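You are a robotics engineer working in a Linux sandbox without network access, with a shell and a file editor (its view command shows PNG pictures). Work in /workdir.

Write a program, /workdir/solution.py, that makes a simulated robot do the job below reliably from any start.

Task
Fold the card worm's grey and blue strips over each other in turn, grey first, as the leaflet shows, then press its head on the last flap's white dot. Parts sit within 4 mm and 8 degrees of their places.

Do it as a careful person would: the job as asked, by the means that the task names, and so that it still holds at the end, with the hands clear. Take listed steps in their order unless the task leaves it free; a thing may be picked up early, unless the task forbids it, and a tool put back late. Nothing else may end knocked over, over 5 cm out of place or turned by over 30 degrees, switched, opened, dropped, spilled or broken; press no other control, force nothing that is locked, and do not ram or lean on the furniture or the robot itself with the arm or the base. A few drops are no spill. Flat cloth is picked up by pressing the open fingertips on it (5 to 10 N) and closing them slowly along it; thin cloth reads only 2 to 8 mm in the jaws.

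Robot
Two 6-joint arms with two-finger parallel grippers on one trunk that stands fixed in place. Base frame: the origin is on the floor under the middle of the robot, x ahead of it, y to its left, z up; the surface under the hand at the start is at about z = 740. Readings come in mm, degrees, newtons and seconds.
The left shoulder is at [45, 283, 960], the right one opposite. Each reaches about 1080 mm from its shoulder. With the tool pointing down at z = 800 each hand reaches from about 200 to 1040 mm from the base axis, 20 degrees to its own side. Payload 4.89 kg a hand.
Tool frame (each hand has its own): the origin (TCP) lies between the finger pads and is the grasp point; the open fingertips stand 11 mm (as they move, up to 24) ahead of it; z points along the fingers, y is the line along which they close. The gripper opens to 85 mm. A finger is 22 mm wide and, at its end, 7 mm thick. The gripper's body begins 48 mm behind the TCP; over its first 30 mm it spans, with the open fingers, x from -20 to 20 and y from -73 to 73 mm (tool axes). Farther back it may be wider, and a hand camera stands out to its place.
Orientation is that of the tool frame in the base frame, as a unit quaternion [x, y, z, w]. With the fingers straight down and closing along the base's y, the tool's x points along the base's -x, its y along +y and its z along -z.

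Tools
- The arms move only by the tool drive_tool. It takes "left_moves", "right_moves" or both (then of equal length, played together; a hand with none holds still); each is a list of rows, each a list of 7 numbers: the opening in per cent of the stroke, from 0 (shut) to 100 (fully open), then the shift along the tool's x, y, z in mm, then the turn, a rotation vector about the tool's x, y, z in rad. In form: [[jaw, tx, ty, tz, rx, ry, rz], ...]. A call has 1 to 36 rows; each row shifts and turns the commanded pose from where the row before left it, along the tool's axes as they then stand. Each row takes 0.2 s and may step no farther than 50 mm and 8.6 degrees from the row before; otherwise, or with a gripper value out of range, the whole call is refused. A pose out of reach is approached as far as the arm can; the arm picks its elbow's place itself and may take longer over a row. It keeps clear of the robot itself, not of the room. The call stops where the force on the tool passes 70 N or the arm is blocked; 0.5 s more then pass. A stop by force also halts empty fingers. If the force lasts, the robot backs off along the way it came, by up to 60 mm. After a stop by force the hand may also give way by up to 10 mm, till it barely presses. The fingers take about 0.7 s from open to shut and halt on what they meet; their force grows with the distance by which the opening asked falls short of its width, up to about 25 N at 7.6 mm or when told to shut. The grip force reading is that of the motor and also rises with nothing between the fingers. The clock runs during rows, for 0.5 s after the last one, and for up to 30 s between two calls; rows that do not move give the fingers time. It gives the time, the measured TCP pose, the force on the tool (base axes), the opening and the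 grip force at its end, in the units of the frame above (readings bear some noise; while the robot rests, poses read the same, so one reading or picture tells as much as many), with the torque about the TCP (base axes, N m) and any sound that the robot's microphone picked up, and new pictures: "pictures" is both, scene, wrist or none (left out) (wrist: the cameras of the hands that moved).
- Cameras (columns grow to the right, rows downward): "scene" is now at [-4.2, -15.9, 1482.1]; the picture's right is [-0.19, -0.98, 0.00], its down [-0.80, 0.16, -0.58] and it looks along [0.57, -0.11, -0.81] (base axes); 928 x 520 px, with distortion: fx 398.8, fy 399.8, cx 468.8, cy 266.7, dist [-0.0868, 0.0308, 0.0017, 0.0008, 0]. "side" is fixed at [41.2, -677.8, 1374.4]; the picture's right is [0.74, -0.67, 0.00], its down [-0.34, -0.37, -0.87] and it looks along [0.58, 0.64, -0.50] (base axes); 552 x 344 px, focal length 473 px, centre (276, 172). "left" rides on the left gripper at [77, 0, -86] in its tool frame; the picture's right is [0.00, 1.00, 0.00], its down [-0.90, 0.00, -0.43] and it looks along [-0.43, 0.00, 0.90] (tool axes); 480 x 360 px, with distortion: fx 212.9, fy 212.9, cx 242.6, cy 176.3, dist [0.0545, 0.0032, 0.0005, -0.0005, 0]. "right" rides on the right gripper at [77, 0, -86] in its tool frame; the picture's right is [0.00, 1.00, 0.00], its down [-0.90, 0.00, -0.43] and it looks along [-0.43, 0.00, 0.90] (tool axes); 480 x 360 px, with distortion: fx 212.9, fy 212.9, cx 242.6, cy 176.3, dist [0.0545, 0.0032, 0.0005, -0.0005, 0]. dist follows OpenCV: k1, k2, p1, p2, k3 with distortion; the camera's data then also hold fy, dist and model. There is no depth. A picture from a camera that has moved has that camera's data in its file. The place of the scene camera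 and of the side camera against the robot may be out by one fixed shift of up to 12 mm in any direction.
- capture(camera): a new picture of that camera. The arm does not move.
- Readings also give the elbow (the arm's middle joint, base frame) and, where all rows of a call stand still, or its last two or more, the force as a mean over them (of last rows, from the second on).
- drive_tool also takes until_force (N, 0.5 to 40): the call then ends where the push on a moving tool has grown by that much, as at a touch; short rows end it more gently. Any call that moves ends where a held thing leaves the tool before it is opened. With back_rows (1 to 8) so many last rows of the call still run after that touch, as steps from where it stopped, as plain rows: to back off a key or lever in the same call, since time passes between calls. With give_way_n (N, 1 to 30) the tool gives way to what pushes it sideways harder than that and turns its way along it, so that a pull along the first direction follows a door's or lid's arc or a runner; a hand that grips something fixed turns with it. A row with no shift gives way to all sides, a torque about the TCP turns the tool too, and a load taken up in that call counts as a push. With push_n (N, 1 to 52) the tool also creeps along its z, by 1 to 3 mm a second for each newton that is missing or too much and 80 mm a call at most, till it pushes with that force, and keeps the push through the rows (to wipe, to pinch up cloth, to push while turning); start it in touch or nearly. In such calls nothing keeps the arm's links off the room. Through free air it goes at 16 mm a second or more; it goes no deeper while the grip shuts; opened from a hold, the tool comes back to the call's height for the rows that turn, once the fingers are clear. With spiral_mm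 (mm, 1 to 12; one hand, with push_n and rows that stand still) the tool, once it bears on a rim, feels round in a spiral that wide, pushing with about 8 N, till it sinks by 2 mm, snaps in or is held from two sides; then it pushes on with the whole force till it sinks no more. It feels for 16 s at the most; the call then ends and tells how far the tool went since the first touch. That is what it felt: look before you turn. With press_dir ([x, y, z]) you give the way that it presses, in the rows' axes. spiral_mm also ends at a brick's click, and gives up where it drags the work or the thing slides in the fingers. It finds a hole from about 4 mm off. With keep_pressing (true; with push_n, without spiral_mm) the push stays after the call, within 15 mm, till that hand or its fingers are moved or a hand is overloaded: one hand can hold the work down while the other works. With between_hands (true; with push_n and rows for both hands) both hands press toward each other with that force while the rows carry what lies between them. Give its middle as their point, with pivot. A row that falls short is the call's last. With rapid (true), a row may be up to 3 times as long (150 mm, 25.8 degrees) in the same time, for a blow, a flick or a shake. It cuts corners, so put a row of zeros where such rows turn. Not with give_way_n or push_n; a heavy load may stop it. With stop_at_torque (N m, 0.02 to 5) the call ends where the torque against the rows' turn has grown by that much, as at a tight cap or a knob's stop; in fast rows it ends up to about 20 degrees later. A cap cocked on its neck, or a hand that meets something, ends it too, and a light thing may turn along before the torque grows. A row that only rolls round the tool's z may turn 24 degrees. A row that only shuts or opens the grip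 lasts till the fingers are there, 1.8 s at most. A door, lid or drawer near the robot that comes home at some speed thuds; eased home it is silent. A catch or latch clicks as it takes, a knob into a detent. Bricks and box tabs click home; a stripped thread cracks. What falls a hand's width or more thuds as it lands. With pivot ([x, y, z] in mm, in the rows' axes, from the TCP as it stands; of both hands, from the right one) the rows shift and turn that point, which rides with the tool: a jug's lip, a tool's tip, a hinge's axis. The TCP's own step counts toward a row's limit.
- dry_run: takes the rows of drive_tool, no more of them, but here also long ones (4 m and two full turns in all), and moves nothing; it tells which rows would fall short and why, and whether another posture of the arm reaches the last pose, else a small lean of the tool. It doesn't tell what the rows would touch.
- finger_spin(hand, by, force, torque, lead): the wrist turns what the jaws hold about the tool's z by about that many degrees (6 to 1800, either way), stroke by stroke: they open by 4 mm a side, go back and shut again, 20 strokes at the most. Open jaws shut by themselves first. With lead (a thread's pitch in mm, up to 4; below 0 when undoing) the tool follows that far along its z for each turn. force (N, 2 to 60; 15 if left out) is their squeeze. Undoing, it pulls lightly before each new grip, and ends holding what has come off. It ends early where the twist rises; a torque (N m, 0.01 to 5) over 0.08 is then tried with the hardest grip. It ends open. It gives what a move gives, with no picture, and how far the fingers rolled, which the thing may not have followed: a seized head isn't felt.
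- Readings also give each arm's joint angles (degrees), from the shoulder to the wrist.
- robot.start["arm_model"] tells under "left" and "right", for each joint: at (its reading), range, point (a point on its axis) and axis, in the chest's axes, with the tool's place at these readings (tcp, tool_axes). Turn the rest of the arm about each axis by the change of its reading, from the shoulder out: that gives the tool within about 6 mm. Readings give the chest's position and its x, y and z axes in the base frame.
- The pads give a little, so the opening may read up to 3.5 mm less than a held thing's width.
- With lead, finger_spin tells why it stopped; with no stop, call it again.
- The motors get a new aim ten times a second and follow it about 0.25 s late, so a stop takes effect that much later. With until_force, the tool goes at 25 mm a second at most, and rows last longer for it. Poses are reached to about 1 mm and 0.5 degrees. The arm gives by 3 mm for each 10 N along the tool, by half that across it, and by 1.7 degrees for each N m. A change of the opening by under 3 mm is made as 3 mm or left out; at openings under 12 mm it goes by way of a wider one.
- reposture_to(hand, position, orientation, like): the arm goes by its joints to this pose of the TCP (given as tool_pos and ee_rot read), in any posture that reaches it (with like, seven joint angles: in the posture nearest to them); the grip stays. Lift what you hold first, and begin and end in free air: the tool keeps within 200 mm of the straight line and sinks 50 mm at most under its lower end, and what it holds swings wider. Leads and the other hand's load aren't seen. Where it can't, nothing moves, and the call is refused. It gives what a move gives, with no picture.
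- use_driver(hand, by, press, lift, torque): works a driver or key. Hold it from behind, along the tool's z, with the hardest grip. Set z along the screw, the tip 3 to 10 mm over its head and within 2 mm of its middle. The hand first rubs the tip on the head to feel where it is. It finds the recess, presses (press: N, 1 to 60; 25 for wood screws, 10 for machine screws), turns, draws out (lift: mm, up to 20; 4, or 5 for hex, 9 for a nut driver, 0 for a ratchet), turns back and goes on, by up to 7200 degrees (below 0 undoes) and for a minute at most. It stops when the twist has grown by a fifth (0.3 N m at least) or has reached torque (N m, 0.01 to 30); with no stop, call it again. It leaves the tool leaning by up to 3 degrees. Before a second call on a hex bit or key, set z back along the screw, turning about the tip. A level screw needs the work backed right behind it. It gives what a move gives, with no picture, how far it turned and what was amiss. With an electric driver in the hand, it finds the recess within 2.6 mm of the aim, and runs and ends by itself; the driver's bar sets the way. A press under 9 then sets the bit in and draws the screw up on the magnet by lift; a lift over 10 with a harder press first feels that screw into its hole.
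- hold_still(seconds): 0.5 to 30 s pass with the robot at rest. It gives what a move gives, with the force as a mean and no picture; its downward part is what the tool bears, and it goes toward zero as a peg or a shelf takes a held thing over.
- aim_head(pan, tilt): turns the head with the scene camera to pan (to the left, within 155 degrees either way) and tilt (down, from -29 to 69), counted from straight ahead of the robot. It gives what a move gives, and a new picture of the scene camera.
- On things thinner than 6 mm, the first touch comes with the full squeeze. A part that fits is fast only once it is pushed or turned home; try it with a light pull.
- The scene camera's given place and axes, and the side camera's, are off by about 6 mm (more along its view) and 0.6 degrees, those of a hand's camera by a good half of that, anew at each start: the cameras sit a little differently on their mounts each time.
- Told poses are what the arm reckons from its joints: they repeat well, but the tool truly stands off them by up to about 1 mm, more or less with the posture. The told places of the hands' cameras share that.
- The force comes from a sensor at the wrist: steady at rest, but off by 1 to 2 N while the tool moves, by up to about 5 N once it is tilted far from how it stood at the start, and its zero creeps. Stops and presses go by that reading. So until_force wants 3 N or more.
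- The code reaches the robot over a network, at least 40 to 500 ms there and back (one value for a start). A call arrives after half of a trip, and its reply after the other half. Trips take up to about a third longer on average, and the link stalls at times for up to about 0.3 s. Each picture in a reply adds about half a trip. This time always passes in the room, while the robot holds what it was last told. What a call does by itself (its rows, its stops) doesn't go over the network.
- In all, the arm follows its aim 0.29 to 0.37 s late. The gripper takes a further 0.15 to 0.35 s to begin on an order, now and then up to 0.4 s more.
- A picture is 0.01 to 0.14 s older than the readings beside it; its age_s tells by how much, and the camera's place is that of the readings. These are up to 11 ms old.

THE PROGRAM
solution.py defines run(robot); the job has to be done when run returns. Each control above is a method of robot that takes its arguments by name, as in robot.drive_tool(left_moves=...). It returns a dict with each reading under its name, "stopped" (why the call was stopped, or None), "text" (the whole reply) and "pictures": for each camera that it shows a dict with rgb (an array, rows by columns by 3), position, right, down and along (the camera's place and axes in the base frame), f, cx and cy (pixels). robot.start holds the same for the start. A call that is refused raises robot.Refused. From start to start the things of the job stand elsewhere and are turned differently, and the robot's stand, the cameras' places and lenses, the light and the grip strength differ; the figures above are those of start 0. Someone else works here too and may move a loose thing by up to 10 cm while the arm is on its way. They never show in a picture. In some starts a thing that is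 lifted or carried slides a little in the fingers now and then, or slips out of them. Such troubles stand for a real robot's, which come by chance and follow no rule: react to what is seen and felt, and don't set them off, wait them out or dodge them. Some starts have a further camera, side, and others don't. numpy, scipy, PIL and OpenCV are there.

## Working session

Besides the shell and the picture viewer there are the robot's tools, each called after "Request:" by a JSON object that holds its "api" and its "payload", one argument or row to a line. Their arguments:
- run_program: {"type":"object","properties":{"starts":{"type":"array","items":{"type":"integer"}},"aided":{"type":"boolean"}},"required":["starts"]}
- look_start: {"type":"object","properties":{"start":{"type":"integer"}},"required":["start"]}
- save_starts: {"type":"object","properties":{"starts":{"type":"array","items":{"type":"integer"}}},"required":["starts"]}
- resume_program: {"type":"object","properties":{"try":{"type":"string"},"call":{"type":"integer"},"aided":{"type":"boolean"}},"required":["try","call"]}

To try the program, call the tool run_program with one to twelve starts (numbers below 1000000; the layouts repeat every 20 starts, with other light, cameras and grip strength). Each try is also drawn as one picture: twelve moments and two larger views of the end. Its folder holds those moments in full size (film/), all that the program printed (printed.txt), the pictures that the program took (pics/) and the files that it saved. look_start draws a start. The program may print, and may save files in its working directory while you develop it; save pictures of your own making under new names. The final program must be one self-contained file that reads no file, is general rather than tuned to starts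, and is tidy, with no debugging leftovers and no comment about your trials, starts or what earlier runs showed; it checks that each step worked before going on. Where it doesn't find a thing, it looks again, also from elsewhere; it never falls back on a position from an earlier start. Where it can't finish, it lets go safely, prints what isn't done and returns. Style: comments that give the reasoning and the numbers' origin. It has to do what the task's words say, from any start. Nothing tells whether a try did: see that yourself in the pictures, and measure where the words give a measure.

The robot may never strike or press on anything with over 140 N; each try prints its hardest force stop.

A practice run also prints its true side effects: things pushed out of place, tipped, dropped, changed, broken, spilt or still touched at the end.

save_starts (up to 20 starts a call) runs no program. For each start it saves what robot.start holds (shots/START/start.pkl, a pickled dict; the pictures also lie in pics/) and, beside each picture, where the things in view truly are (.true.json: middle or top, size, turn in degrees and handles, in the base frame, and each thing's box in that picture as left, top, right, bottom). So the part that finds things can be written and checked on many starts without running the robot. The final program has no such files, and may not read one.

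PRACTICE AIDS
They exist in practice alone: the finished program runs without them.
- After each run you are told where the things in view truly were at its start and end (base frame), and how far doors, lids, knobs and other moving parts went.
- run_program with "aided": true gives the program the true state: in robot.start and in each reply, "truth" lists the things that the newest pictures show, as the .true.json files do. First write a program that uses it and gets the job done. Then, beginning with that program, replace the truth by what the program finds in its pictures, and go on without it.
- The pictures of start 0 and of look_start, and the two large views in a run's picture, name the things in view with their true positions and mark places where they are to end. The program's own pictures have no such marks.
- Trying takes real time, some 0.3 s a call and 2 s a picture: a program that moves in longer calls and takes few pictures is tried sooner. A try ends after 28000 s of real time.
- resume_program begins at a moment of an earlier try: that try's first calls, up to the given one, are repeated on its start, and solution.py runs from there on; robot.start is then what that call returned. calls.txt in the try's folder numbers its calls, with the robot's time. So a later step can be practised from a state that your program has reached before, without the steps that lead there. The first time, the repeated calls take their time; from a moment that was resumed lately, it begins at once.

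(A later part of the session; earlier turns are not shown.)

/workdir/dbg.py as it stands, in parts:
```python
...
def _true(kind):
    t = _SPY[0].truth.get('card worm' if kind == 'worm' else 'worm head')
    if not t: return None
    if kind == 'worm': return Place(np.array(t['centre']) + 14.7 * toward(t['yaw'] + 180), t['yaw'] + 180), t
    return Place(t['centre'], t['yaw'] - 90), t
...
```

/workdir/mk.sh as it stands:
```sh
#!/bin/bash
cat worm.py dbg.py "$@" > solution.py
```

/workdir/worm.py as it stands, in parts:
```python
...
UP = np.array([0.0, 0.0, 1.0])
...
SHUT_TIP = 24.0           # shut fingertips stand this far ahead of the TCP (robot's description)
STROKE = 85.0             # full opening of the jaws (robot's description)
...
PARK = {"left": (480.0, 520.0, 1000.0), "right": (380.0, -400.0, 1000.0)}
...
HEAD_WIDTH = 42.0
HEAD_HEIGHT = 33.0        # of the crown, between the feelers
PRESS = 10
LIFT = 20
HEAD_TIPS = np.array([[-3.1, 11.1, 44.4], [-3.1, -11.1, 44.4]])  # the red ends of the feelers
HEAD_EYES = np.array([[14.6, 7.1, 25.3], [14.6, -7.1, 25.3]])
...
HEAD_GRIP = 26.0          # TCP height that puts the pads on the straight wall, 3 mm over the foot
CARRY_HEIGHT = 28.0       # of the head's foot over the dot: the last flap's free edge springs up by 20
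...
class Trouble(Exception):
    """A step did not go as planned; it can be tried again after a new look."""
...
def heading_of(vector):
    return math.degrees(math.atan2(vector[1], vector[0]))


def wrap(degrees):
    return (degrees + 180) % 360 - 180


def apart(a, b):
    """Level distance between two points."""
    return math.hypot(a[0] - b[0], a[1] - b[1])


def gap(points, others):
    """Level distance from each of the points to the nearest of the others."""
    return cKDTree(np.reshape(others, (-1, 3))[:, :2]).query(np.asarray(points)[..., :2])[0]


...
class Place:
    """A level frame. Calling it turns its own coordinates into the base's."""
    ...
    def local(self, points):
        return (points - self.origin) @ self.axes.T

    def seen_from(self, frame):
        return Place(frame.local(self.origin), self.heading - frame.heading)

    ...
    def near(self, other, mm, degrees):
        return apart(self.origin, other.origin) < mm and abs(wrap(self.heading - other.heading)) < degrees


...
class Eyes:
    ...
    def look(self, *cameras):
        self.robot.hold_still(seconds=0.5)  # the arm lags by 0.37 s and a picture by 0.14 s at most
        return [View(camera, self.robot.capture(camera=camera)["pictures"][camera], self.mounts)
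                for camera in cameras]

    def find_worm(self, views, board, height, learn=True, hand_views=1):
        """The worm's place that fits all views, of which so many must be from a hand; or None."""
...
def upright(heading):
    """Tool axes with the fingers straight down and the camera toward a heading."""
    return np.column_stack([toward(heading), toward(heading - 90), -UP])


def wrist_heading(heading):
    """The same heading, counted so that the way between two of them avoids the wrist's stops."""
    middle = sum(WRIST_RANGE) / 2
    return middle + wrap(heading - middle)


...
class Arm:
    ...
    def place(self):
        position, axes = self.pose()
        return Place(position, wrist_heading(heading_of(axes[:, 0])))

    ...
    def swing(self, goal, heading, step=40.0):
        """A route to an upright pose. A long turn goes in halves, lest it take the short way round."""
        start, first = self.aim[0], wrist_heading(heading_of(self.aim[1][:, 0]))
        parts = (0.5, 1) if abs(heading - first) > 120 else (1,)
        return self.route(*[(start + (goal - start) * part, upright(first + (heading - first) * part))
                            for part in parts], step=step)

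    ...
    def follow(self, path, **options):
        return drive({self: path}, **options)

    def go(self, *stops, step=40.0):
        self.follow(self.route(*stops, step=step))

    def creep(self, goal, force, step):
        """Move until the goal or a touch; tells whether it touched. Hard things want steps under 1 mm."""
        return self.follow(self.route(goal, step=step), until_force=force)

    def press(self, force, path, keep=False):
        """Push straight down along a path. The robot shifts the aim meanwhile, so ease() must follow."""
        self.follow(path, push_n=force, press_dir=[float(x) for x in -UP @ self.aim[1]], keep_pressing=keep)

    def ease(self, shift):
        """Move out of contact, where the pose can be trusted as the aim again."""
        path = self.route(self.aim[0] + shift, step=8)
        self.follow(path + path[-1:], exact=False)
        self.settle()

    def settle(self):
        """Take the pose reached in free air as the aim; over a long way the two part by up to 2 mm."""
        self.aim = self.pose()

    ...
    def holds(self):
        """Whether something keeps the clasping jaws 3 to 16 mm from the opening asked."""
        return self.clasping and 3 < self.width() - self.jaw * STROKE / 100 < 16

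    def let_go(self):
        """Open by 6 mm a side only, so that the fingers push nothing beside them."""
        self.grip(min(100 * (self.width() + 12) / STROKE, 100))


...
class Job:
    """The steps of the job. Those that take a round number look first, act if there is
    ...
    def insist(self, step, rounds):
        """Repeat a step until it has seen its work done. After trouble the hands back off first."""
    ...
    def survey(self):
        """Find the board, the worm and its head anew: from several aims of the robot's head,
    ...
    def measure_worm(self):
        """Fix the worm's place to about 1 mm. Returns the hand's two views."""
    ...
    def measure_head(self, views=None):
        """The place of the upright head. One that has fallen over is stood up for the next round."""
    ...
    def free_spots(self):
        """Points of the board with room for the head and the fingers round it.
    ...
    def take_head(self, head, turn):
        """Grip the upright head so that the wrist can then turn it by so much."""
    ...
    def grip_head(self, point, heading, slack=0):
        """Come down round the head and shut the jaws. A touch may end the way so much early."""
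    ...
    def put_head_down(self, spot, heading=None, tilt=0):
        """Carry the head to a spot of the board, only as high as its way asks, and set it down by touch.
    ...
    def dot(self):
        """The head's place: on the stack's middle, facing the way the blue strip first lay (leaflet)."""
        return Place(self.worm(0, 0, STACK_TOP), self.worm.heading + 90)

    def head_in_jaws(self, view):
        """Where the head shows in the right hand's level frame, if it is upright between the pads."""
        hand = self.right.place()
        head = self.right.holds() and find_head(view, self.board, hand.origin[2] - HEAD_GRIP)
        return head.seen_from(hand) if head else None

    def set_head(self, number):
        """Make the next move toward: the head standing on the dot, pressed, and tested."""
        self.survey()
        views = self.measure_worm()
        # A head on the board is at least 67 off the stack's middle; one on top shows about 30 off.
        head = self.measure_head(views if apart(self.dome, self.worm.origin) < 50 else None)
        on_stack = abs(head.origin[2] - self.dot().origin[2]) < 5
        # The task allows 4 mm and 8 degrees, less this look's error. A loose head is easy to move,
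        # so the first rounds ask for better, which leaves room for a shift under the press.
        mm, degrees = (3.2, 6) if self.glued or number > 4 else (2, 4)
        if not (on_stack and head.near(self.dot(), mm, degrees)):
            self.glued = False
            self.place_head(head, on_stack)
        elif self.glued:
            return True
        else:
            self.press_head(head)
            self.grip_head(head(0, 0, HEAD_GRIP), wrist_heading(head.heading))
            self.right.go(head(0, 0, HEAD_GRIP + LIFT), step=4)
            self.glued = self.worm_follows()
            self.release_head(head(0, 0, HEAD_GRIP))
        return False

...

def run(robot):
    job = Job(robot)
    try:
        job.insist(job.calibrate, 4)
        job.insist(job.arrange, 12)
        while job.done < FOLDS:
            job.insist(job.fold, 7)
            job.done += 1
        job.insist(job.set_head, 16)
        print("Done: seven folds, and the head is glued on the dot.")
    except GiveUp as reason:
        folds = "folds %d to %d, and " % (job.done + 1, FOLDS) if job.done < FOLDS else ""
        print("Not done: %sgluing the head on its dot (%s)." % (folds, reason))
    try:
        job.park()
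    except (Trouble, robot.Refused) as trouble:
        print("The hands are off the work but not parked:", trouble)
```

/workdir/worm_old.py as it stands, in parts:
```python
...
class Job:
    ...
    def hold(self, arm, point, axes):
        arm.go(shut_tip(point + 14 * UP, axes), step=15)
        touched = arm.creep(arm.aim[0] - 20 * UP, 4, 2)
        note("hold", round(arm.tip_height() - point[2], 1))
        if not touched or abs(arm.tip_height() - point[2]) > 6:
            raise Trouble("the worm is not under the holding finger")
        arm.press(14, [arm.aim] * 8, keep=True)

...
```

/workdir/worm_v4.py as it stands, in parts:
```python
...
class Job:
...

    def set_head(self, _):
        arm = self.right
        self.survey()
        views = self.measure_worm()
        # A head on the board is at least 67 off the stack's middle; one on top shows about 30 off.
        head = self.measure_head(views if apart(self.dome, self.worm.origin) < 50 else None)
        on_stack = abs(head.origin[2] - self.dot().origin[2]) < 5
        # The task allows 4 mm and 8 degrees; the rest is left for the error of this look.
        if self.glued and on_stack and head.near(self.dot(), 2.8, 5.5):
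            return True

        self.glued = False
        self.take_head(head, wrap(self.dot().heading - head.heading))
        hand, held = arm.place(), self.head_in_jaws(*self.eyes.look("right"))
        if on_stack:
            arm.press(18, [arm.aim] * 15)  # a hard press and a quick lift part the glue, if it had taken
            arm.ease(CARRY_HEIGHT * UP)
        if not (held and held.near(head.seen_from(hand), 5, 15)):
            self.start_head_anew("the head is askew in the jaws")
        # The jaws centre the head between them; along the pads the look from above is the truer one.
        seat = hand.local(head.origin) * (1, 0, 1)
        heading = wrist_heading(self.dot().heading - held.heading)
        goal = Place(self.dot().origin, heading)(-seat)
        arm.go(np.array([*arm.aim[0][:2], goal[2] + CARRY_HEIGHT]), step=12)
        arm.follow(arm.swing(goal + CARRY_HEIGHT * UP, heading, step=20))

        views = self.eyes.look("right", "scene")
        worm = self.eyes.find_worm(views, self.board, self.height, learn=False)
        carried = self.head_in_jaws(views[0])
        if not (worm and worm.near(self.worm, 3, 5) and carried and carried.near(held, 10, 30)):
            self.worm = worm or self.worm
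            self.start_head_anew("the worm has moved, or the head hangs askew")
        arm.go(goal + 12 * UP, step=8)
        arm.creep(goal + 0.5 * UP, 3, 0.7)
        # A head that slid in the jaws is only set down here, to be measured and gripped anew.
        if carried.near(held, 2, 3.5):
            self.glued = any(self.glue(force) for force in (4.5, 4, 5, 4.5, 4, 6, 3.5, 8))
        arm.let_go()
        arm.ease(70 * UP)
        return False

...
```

```bash
cd /workdir
python3 - <<'E'
s=open('worm.py').read()
a=s.index("    def set_head(self, number):"); b=s.index("def run(robot):")
new='''    def set_head(self, _):
        """Make the next move toward: the head standing on the dot, pressed, and found to hold."""
        self.survey()
        views = self.measure_worm()
        # A head on the board is at least 67 off the stack's middle; one on top shows about 30 off.
        head = self.measure_head(views if apart(self.dome, self.worm.origin) < 50 else None)
        on_stack = abs(head.origin[2] - self.dot().origin[2]) < 5
        # The task allows 4 mm and 8 degrees; the rest is left for the error of this look.
        in_place = on_stack and head.near(self.dot(), 3.2, 6)
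        if in_place and self.glued:
            return True
        self.glued = False
        if in_place:
            self.press_head(head)
            self.test_glue(head)
        elif on_stack:
            self.peel_head(head)
        else:
            self.place_head(head)
        return False

    def place_head(self, head):
        """Stand the head on the dot. The glue may take at once, so it must be right beforehand."""
        arm = self.right
        self.take_head(head, wrap(self.dot().heading - head.heading))
        hand, held = arm.place(), self.head_in_jaws(*self.eyes.look("right"))
        if not (held and held.near(head.seen_from(hand), 5, 15)):
            self.set_head_aside()
            return
        # The jaws centre the head between them; along the pads the look from above is the truer one.
        seat = hand.local(head.origin) * (1, 0, 1)
        heading = wrist_heading(self.dot().heading - held.heading)
        goal = Place(self.dot().origin, heading)(-seat)
        arm.go(np.array([*arm.aim[0][:2], goal[2] + CARRY_HEIGHT]), step=12)
        arm.follow(arm.swing(goal + CARRY_HEIGHT * UP, heading, step=20))

        views = self.eyes.look("right", "scene")
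        worm = self.eyes.find_worm(views, self.board, self.height, learn=False)
        carried = self.head_in_jaws(views[0])
        if worm and worm.near(self.worm, 3, 5) and carried and carried.near(held, 2, 3.5):
            self.release_head(goal)
        else:  # the worm has moved, or the head has slid in the jaws
            self.worm = worm or self.worm
            self.set_head_aside()

    def set_head_aside(self):
        """Stand the held head on the nearest free spot of the board, to be measured and gripped anew."""
        spots = self.free_spots()
        self.put_head_down(spots[gap(spots, self.right.aim[0]).argmin()])

    def release_head(self, point):
        """Lower the hand to the point at which the head stands on the stack, and let go."""
        arm = self.right
        arm.settle()
        arm.go(point + 12 * UP, step=8)
        arm.creep(point + UP, 3, 0.7)
        arm.let_go()
        arm.ease(70 * UP)

    def press_head(self, head):
        """Press the head on the dot with one fingertip on its crown, 3 mm before the feelers.

        It must be free to lie flat; in the jaws it would bear on its rim. The 10 N for 3 s are
        a firm finger's press, and well under what creases the card.
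        """
        arm, opening = self.right, 32  # the other finger passes 7 mm behind the head
        crown = head(3.5 - opening / 2, 0, HEAD_CROWN + SHUT_TIP)
        arm.jaw = 100 * opening / STROKE
        arm.follow(arm.swing(crown + 35 * UP, wrist_heading(head.heading - 90)))
        arm.settle()
        arm.go(crown + 16 * UP, step=8)  # level with the feelers' tips
        if not arm.creep(crown - 8 * UP, 3, 0.7):
            raise Trouble("the head is not under the finger")
        arm.press(10, [arm.aim] * 15)
        arm.ease(35 * UP)

    def test_glue(self, head):
        """Try the head with a light pull. From the face's side the camera sees the leaf best."""
        point = head(0, 0, HEAD_GRIP)
        self.grip_head(point, wrist_heading(head.heading))
        glued = self.worm_follows()
        self.release_head(point)
        self.glued = glued

    def worm_follows(self):
        """Lift the gripped head by 20 mm and tell whether the light worm comes along.

        Its leaf then seems some 8 mm off to the hand's slanted camera; left lying, under 1 mm.
        """
        arm = self.right
        before = self.eyes.find_worm(self.eyes.look("right"), self.board, self.height, learn=False)
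        arm.go(arm.aim[0] + 20 * UP, step=4)
        after = self.eyes.find_worm(self.eyes.look("right"), self.board, self.height, learn=False)
        if not (before and arm.holds()):
            raise Trouble("the pull on the head told nothing")
        return not (after and after.near(before, 2.5, 4))

    def peel_head(self, head):
        """Take a misplaced head off the stack. If the glue has taken, a press on its rim pries it loose."""
        arm, point, axes = self.right, head(0, 0, HEAD_GRIP), upright(wrist_heading(self.dot().heading))
        self.grip_head(point, heading_of(axes[:, 0]) % 360)
        for tilt in (-3, 3, -5, 5):
            if not self.worm_follows():
                self.set_head_aside()
                return
            arm.go((point + 5 * UP, axes @ Rotation.from_euler("x", tilt, degrees=True).as_matrix()), step=4)
            arm.press(20, [arm.aim] * 10)
            arm.ease(15 * UP)
            arm.go((point + 8 * UP, axes), point + 2 * UP, step=4)
        self.release_head(point)


'''
s=s[:a]+new+s[b:]
s=s.replace('''HEAD_HEIGHT = 33.0        # of the crown, between the feelers
PRESS = 10
LIFT = 20
''','''HEAD_CROWN = 32.0         # height of the dome between the feelers
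''')
assert 'HEAD_CROWN = ' in s
s=s.replace('''        arm, point, axes = self.right, head(0, 0, HEAD_GRIP), upright(wrist_heading(self.dot().heading))
        self.grip_head(point, heading_of(axes[:, 0]) % 360)
''','''        arm, point = self.right, head(0, 0, HEAD_GRIP)
        self.grip_head(point, wrist_heading(self.dot().heading))
        axes = arm.aim[1]
''')
open('worm.py','w').write(s)
E
cat > g6.py <<'E'

SAVE = False; QUIET = QUIET + ('follows',)
def MAIN(robot):
    job = Job(robot); job.done = 7; arm = job.right
    seen = []; f = job.eyes.find_worm
    def fw(*a, **k):
        r = f(*a, **k); seen.append(r); return r
    job.eyes.find_worm = fw
    wf = job.worm_follows; out = []
    def follows():
        s = wf(); a, b = seen[-2:]
        out.append('%s(%s|tilt %s)' % ('Y' if s else 'n', b and '%.1f %.1f' % (apart(a.origin, b.origin), wrap(a.heading - b.heading)), _true('worm')[1]['tilt'])); return s
    job.worm_follows = follows
    for name in ('place_head', 'press_head', 'peel_head'):
        def wrapit(name=name, g=getattr(job, name)):
            def w(head):
                out.append(name[:5] + ('%s%.1f' % (np.round(job.worm.local(head.origin)[:2], 1), wrap(head.heading - job.dot().heading)) if name != 'place_head' else '')); return g(head)
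            setattr(job, name, w)
        wrapit()
    for cycle in range(CYCLES):
        job.insist(job.set_head, 16)
        views = job.measure_worm(); head = job.measure_head(views)
        out.append('| again'); job.glued = False
        if cycle < CYCLES - 1: job.peel_head(head)
        else: job.test_glue(head)
        print(*out); out.clear()
CYCLES = 4
E
./mk.sh g6.py; grep -n "park<survey<set_head" runs/045_start2[148]/trace.txt | cut -c1-70 | head -20
```

```text
runs/045_start21/trace.txt:270:288 591.4 park<survey<set_head l,r  | L
runs/045_start21/trace.txt:313:334 675.3 park<survey<set_head l,r  | L
runs/045_start24/trace.txt:270:288 614.2 park<survey<set_head l,r  | L
runs/045_start24/trace.txt:305:327 690.9 park<survey<set_head l,r  | L
runs/045_start24/trace.txt:333:357 747.9 park<survey<set_head l,r  | L
runs/045_start24/trace.txt:361:387 803.2 park<survey<set_head l,r  | L
runs/045_start24/trace.txt:389:417 857.5 park<survey<set_head l,r  | L
runs/045_start24/trace.txt:446:473 959.9 park<survey<set_head l,r  | L
runs/045_start28/trace.txt:270:288 596.2 park<survey<set_head l,r  | L
runs/045_start28/trace.txt:361:376 755.5 park<survey<set_head l,r  | L
runs/045_start28/trace.txt:402:418 829.9 park<survey<set_head l,r  | L
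```

Request:
{"api": "resume_program", "payload": {
  "try": "045_start22",
  "call": 287,
  "aided": true
}}

```text
start 22: the program ran to its end; ended at 1513 s after 433 calls; force stops 0; side effects: none; picture: runs/054_start22/film.png
truly, at the start (base frame, mm): card worm middle [491.0, -73.0, 762.0], turned -94.0 degrees; worm head middle [389.0, 83.0, 772.0], turned 31.0 degrees; concertina leaflet middle [691.0, 22.0, 882.0], turned -89.0 degrees; card worm last grey flap middle [506.0, 131.0, 766.0], turned to -0.0 degrees (shut -180.0, open 0.0); blue tape gun middle [614.0, 377.0, 769.0], turned 5.0 degrees; card worm third grey flap middle [502.0, 76.0, 769.0], turned to -0.0 degrees (shut 180.0, open 0.0); card worm second grey flap middle [499.0, 32.0, 771.0], turned to -0.7 degrees (shut -180.0, open 0.0); concertina project board middle [532.0, 19.0, 744.0], turned -89.0 degrees; card worm first grey flap middle [495.0, -13.0, 773.0], turned to -2.2 degrees (shut 180.0, open 0.0); card worm first blue flap middle [447.0, -55.0, 773.0], turned to -0.6 degrees (shut 180.0, open 0.0); card worm second blue flap middle [402.0, -52.0, 773.0], turned to -0.0 degrees (shut -180.0, open 0.0)
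truly, at the end (base frame, mm): card worm middle [435.0, -8.0, 762.0], turned -46.0 degrees; worm head middle [425.0, 4.0, 810.0], turned -45.0 degrees; card worm last grey flap middle [418.0, 10.0, 786.0], turned to -181.4 degrees (shut -180.0, open 0.0); card worm third blue flap middle [434.0, 11.0, 785.0], turned to 180.7 degrees (shut 180.0, open 0.0); card worm third grey flap middle [425.0, 3.0, 783.0], turned to 180.8 degrees (shut 180.0, open 0.0); card worm second blue flap middle [425.0, 3.0, 781.0], turned to -181.3 degrees (shut -180.0, open 0.0); card worm second grey flap middle [425.0, 3.0, 779.0], turned to -180.7 degrees (shut -180.0, open 0.0); card worm first blue flap middle [425.0, 3.0, 777.0], turned to 180.7 degrees (shut 180.0, open 0.0); card worm first grey flap middle [425.0, 3.0, 775.0], turned to 180.7 degrees (shut 180.0, open 0.0); concertina project board middle [533.0, 19.0, 744.0], turned -89.0 degrees; brown carton right bottom flap middle [500.0, 585.0, 745.0], turned to -0.0 degrees (shut 90.0, open 0.0); concertina leaflet middle [691.0, 22.0, 882.0], turned -89.0 degrees; brown carton back bottom flap middle [496.0, 620.0, 752.0], turned to 0.0 degrees (shut 90.0, open 0.0); brown carton right wall middle [590.0, 585.0, 745.0], turned to 2.0 degrees (shut 90.0, open 0.0); brown carton back wall middle [590.0, 620.0, 752.0], turned to 178.0 degrees (shut 90.0, open 0.0); blue tape gun middle [614.0, 377.0, 769.0], turned 5.0 degrees
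truly, parts that move: card worm last grey flap turns from -180 (shut) to 0 (open) degrees: -0 at the start, -181.8 to -0 on the way, -181.4 at the end; card worm third grey flap turns from 180 (shut) to 0 (open) degrees: -0 at the start, -0 to 181.3 on the way, 180.8 at the end; card worm second grey flap turns from -180 (shut) to 0 (open) degrees: -0.7 at the start, -180.8 to -0.7 on the way, -180.7 at the end; card worm first grey flap turns from 180 (shut) to 0 (open) degrees: -2.2 at the start, -2.2 to 180.8 on the way, 180.7 at the end; card worm first blue flap turns from 180 (shut) to 0 (open) degrees: -0.6 at the start, -0.6 to 181 on the way, 180.7 at the end; card worm second blue flap turns from -180 (shut) to 0 (open) degrees: -0 at the start, -181.5 to -0 on the way, -181.3 at the end; brown carton right bottom flap turns from 90 (shut) to 0 (open) degrees: -0 at the start, -0 to -0 on the way, -0 at the end; brown carton back bottom flap turns from 90 (shut) to 0 (open) degrees: 0 at the start, 0 to 0 on the way, 0 at the end
place press[0.7 0.1]0.3 Y(6.8 1.2|tilt 12) | again peel_[0.8 0.3]0.4 Y(6.6 1.4|tilt 12) n(0.4 0.0|tilt 0)
132 899s TROUBLE stopped in row 6 (right hand): the held thing left the tool; the commanded pose is now the measured one
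place place press[ 0.7 -0.1]1.5 Y(6.9 0.9|tilt 12) | again peel_[ 0.7 -0.1]1.2 Y(6.7 1.0|tilt 12) n(0.2 -0.0|tilt 0)
place press[ 0.5 -0.6]0.3 Y(6.6 0.8|tilt 12) | again peel_[ 0.5 -0.5]0.4 Y(7.2 0.5|tilt 12) n(0.2 -0.1|tilt 0)
place press[ 0.3 -0.5]0.7 Y(9.5 -17.2|tilt 12) | again Y(6.9 0.9|tilt 12)
END 181 181 181 181 181 181 181 head [ 0.9 -1.1] z [787.0, 834.0] yaw 1.0 tilt 1
```

Request:
{"api": "resume_program", "payload": {
  "try": "045_start28",
  "call": 288,
  "aided": true
}}

```text
start 28: the program ran to its end; ended at 1403 s after 424 calls; force stops 0; side effects: none; picture: runs/055_start28/film.png
truly, at the start (base frame, mm): card worm middle [415.0, -116.0, 762.0], turned -106.0 degrees; worm head middle [321.0, 81.0, 772.0], turned 95.0 degrees; blue tape gun middle [563.0, 327.0, 769.0], turned 5.0 degrees; concertina leaflet middle [627.0, -15.0, 882.0], turned -90.0 degrees; card worm last grey flap middle [471.0, 80.0, 766.0], turned to -0.0 degrees (shut -180.0, open 0.0); card worm third grey flap middle [456.0, 28.0, 769.0], turned to -0.0 degrees (shut 180.0, open 0.0); card worm second grey flap middle [444.0, -15.0, 771.0], turned to -0.7 degrees (shut -180.0, open 0.0); concertina project board middle [469.0, -14.0, 744.0], turned -90.0 degrees; card worm first grey flap middle [432.0, -59.0, 773.0], turned to -2.2 degrees (shut 180.0, open 0.0); brown carton right top flap middle [630.0, 535.0, 745.0], turned to -0.0 degrees (shut 90.0, open 0.0); brown carton right wall middle [540.0, 535.0, 745.0], turned to 2.0 degrees (shut 90.0, open 0.0)
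truly, at the end (base frame, mm): card worm middle [375.0, -10.0, 762.0], turned -44.0 degrees; worm head middle [364.0, 1.0, 810.0], turned -44.0 degrees; card worm last grey flap middle [358.0, 7.0, 786.0], turned to -181.4 degrees (shut -180.0, open 0.0); card worm third blue flap middle [373.0, 10.0, 785.0], turned to 180.7 degrees (shut 180.0, open 0.0); card worm third grey flap middle [365.0, 0.0, 783.0], turned to 180.8 degrees (shut 180.0, open 0.0); card worm second blue flap middle [365.0, 1.0, 781.0], turned to -181.3 degrees (shut -180.0, open 0.0); card worm second grey flap middle [365.0, 1.0, 779.0], turned to -180.7 degrees (shut -180.0, open 0.0); card worm first blue flap middle [365.0, 1.0, 777.0], turned to 180.7 degrees (shut 180.0, open 0.0); card worm first grey flap middle [365.0, 0.0, 775.0], turned to 180.7 degrees (shut 180.0, open 0.0); concertina project board middle [469.0, -14.0, 744.0], turned -90.0 degrees; brown carton back bottom flap middle [446.0, 570.0, 752.0], turned to 0.0 degrees (shut 90.0, open 0.0); brown carton right bottom flap middle [450.0, 535.0, 745.0], turned to -0.0 degrees (shut 90.0, open 0.0); brown carton back wall middle [540.0, 570.0, 752.0], turned to 178.0 degrees (shut 90.0, open 0.0); concertina leaflet middle [628.0, -15.0, 882.0], turned -90.0 degrees; brown carton right wall middle [540.0, 535.0, 745.0], turned to 2.0 degrees (shut 90.0, open 0.0); brown carton back top flap middle [634.0, 570.0, 752.0], turned to 0.0 degrees (shut 90.0, open 0.0)
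truly, parts that move: card worm last grey flap turns from -180 (shut) to 0 (open) degrees: -0 at the start, -182 to 0.1 on the way, -181.4 at the end; card worm third grey flap turns from 180 (shut) to 0 (open) degrees: -0 at the start, -0.9 to 181.3 on the way, 180.8 at the end; card worm second grey flap turns from -180 (shut) to 0 (open) degrees: -0.7 at the start, -181 to 1.7 on the way, -180.7 at the end; card worm first grey flap turns from 180 (shut) to 0 (open) degrees: -2.2 at the start, -2.2 to 184 on the way, 180.7 at the end; brown carton right top flap turns from 90 (shut) to 0 (open) degrees: -0 at the start, -0 to -0 on the way, -0 at the end; brown carton right wall turns from 90 (shut) to 0 (open) degrees: 2 at the start, 2 to 2 on the way, 2 at the end; brown carton right bottom flap turns from 90 (shut) to 0 (open) degrees: -0 at the start, -0 to -0 on the way, -0 at the end; brown carton back bottom flap turns from 90 (shut) to 0 (open) degrees: 0 at the start, 0 to 0 on the way, 0 at the end
place press[-0.5  0.1]-0.5 Y(6.9 1.1|tilt 12) | again peel_[-0.5  0.1]-0.8 Y(10.8 -19.3|tilt 13) n(0.3 -0.3|tilt 0)
place press[ 0.4 -0.9]0.0 Y(7.1 0.7|tilt 12) | again peel_[ 0.4 -0.7]0.1 Y(10.0 -16.3|tilt 12) Y(8.9 0.7|tilt 15) n(0.6 -0.6|tilt 0)
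place press[0.8 0.1]0.4 Y(6.9 0.2|tilt 12) | again peel_[0.8 0.1]0.3 Y(10.2 -17.4|tilt 12) Y(7.6 0.0|tilt 13) n(0.3 -0.0|tilt 0)
place press[0.4 0.3]0.2 Y(10.0 -18.9|tilt 13) | again Y(7.3 0.9|tilt 13)
END 181 181 181 181 181 181 181 head [ 0.9 -0.3] z [787.0, 834.0] yaw 0.0 tilt 1
```

```bash
cd /workdir
cp worm.py worm_v5.py && ./mk.sh && python3 -m pyflakes worm.py 2>&1 | head; sed -e 's/| L \[[^|]*|/|/' runs/054_start22/trace.txt | grep -B8 -A14 TROUBLE | grep -v "hover<\|look<" | cut -c1-170; grep -n "def set_head" -A12 worm.py | head -20
```

```text
python3.13: No module named pyflakes
125 887.7 creep<grip_head<take_head r,until_force=4  | R [384.6, -91.5, 774.6] [0.0, -0.2, 0.4] 54.0
126 889.4 grip<clasp<grip_head r  | R [384.6, -91.5, 774.6] [0.2, 0.2, 0.5] 40.3
   # jaws (1.1 1.4 -26.0 7.4) 40.3
129 893.2 go<place_head<set_head r stopped in row 6 (right hand): the held thing left the tool; the commanded pose is now the measured one | R [384.3, -91.9, 839.3] [0.1,
130 895.0 withdraw<insist<MAIN seconds=1  | R [384.3, -91.9, 839.2] [0.1, 0.2, -0.5] 30.0
131 896.4 grip<let_go<withdraw r  | R [384.4, -91.9, 839.2] [0.3, -0.1, 0.0] 42.0
132 898.7 ease<withdraw<insist r  | R [383.9, -91.8, 884.6] [0.2, 0.3, 0.1] 42.0
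   # TROUBLE stopped in row 6 (right hand): the held thing left the tool; the commanded pose is now the measured one
133 901.5 park<survey<set_head l,r  | R [379.5, -400.2, 1000.0] [0.3, 0.2, -0.1] 85.3
   # worm (425.7 -0.4 749.0 133.7) err -1.1 1.0 -0.3
   # head (378.8 -93.1 749.0 -137.7) err -1.2 -0.1 -0.7
151 937.6 grip_head<take_head<place_head r  | R [379.3, -93.3, 826.3] [0.1, -0.3, 0.6] 53.1
1125:    def set_head(self, _):
1126-        """Make the next move toward: the head standing on the dot, pressed, and found to hold."""
1127-        self.survey()
1128-        views = self.measure_worm()
1129-        # A head on the board is at least 67 off the stack's middle; one on top shows about 30 off.
1130-        head = self.measure_head(views if apart(self.dome, self.worm.origin) < 50 else None)
1131-        on_stack = abs(head.origin[2] - self.dot().origin[2]) < 5
1132-        # The task allows 4 mm and 8 degrees; the rest is left for the error of this look.
1133-        in_place = on_stack and head.near(self.dot(), 3.2, 6)
1134-        if in_place and self.glued:
1135-            return True
1136-        self.glued = False
1137-        if in_place:
--
1170:    def set_head_aside(self):
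1171-        """Stand the held head on the nearest free spot of the board, to be measured and gripped anew."""
1172-        spots = self.free_spots()
1173-        self.put_head_down(spots[gap(spots, self.right.aim[0]).argmin()])
1174-
1175-    def release_head(self, point):
```

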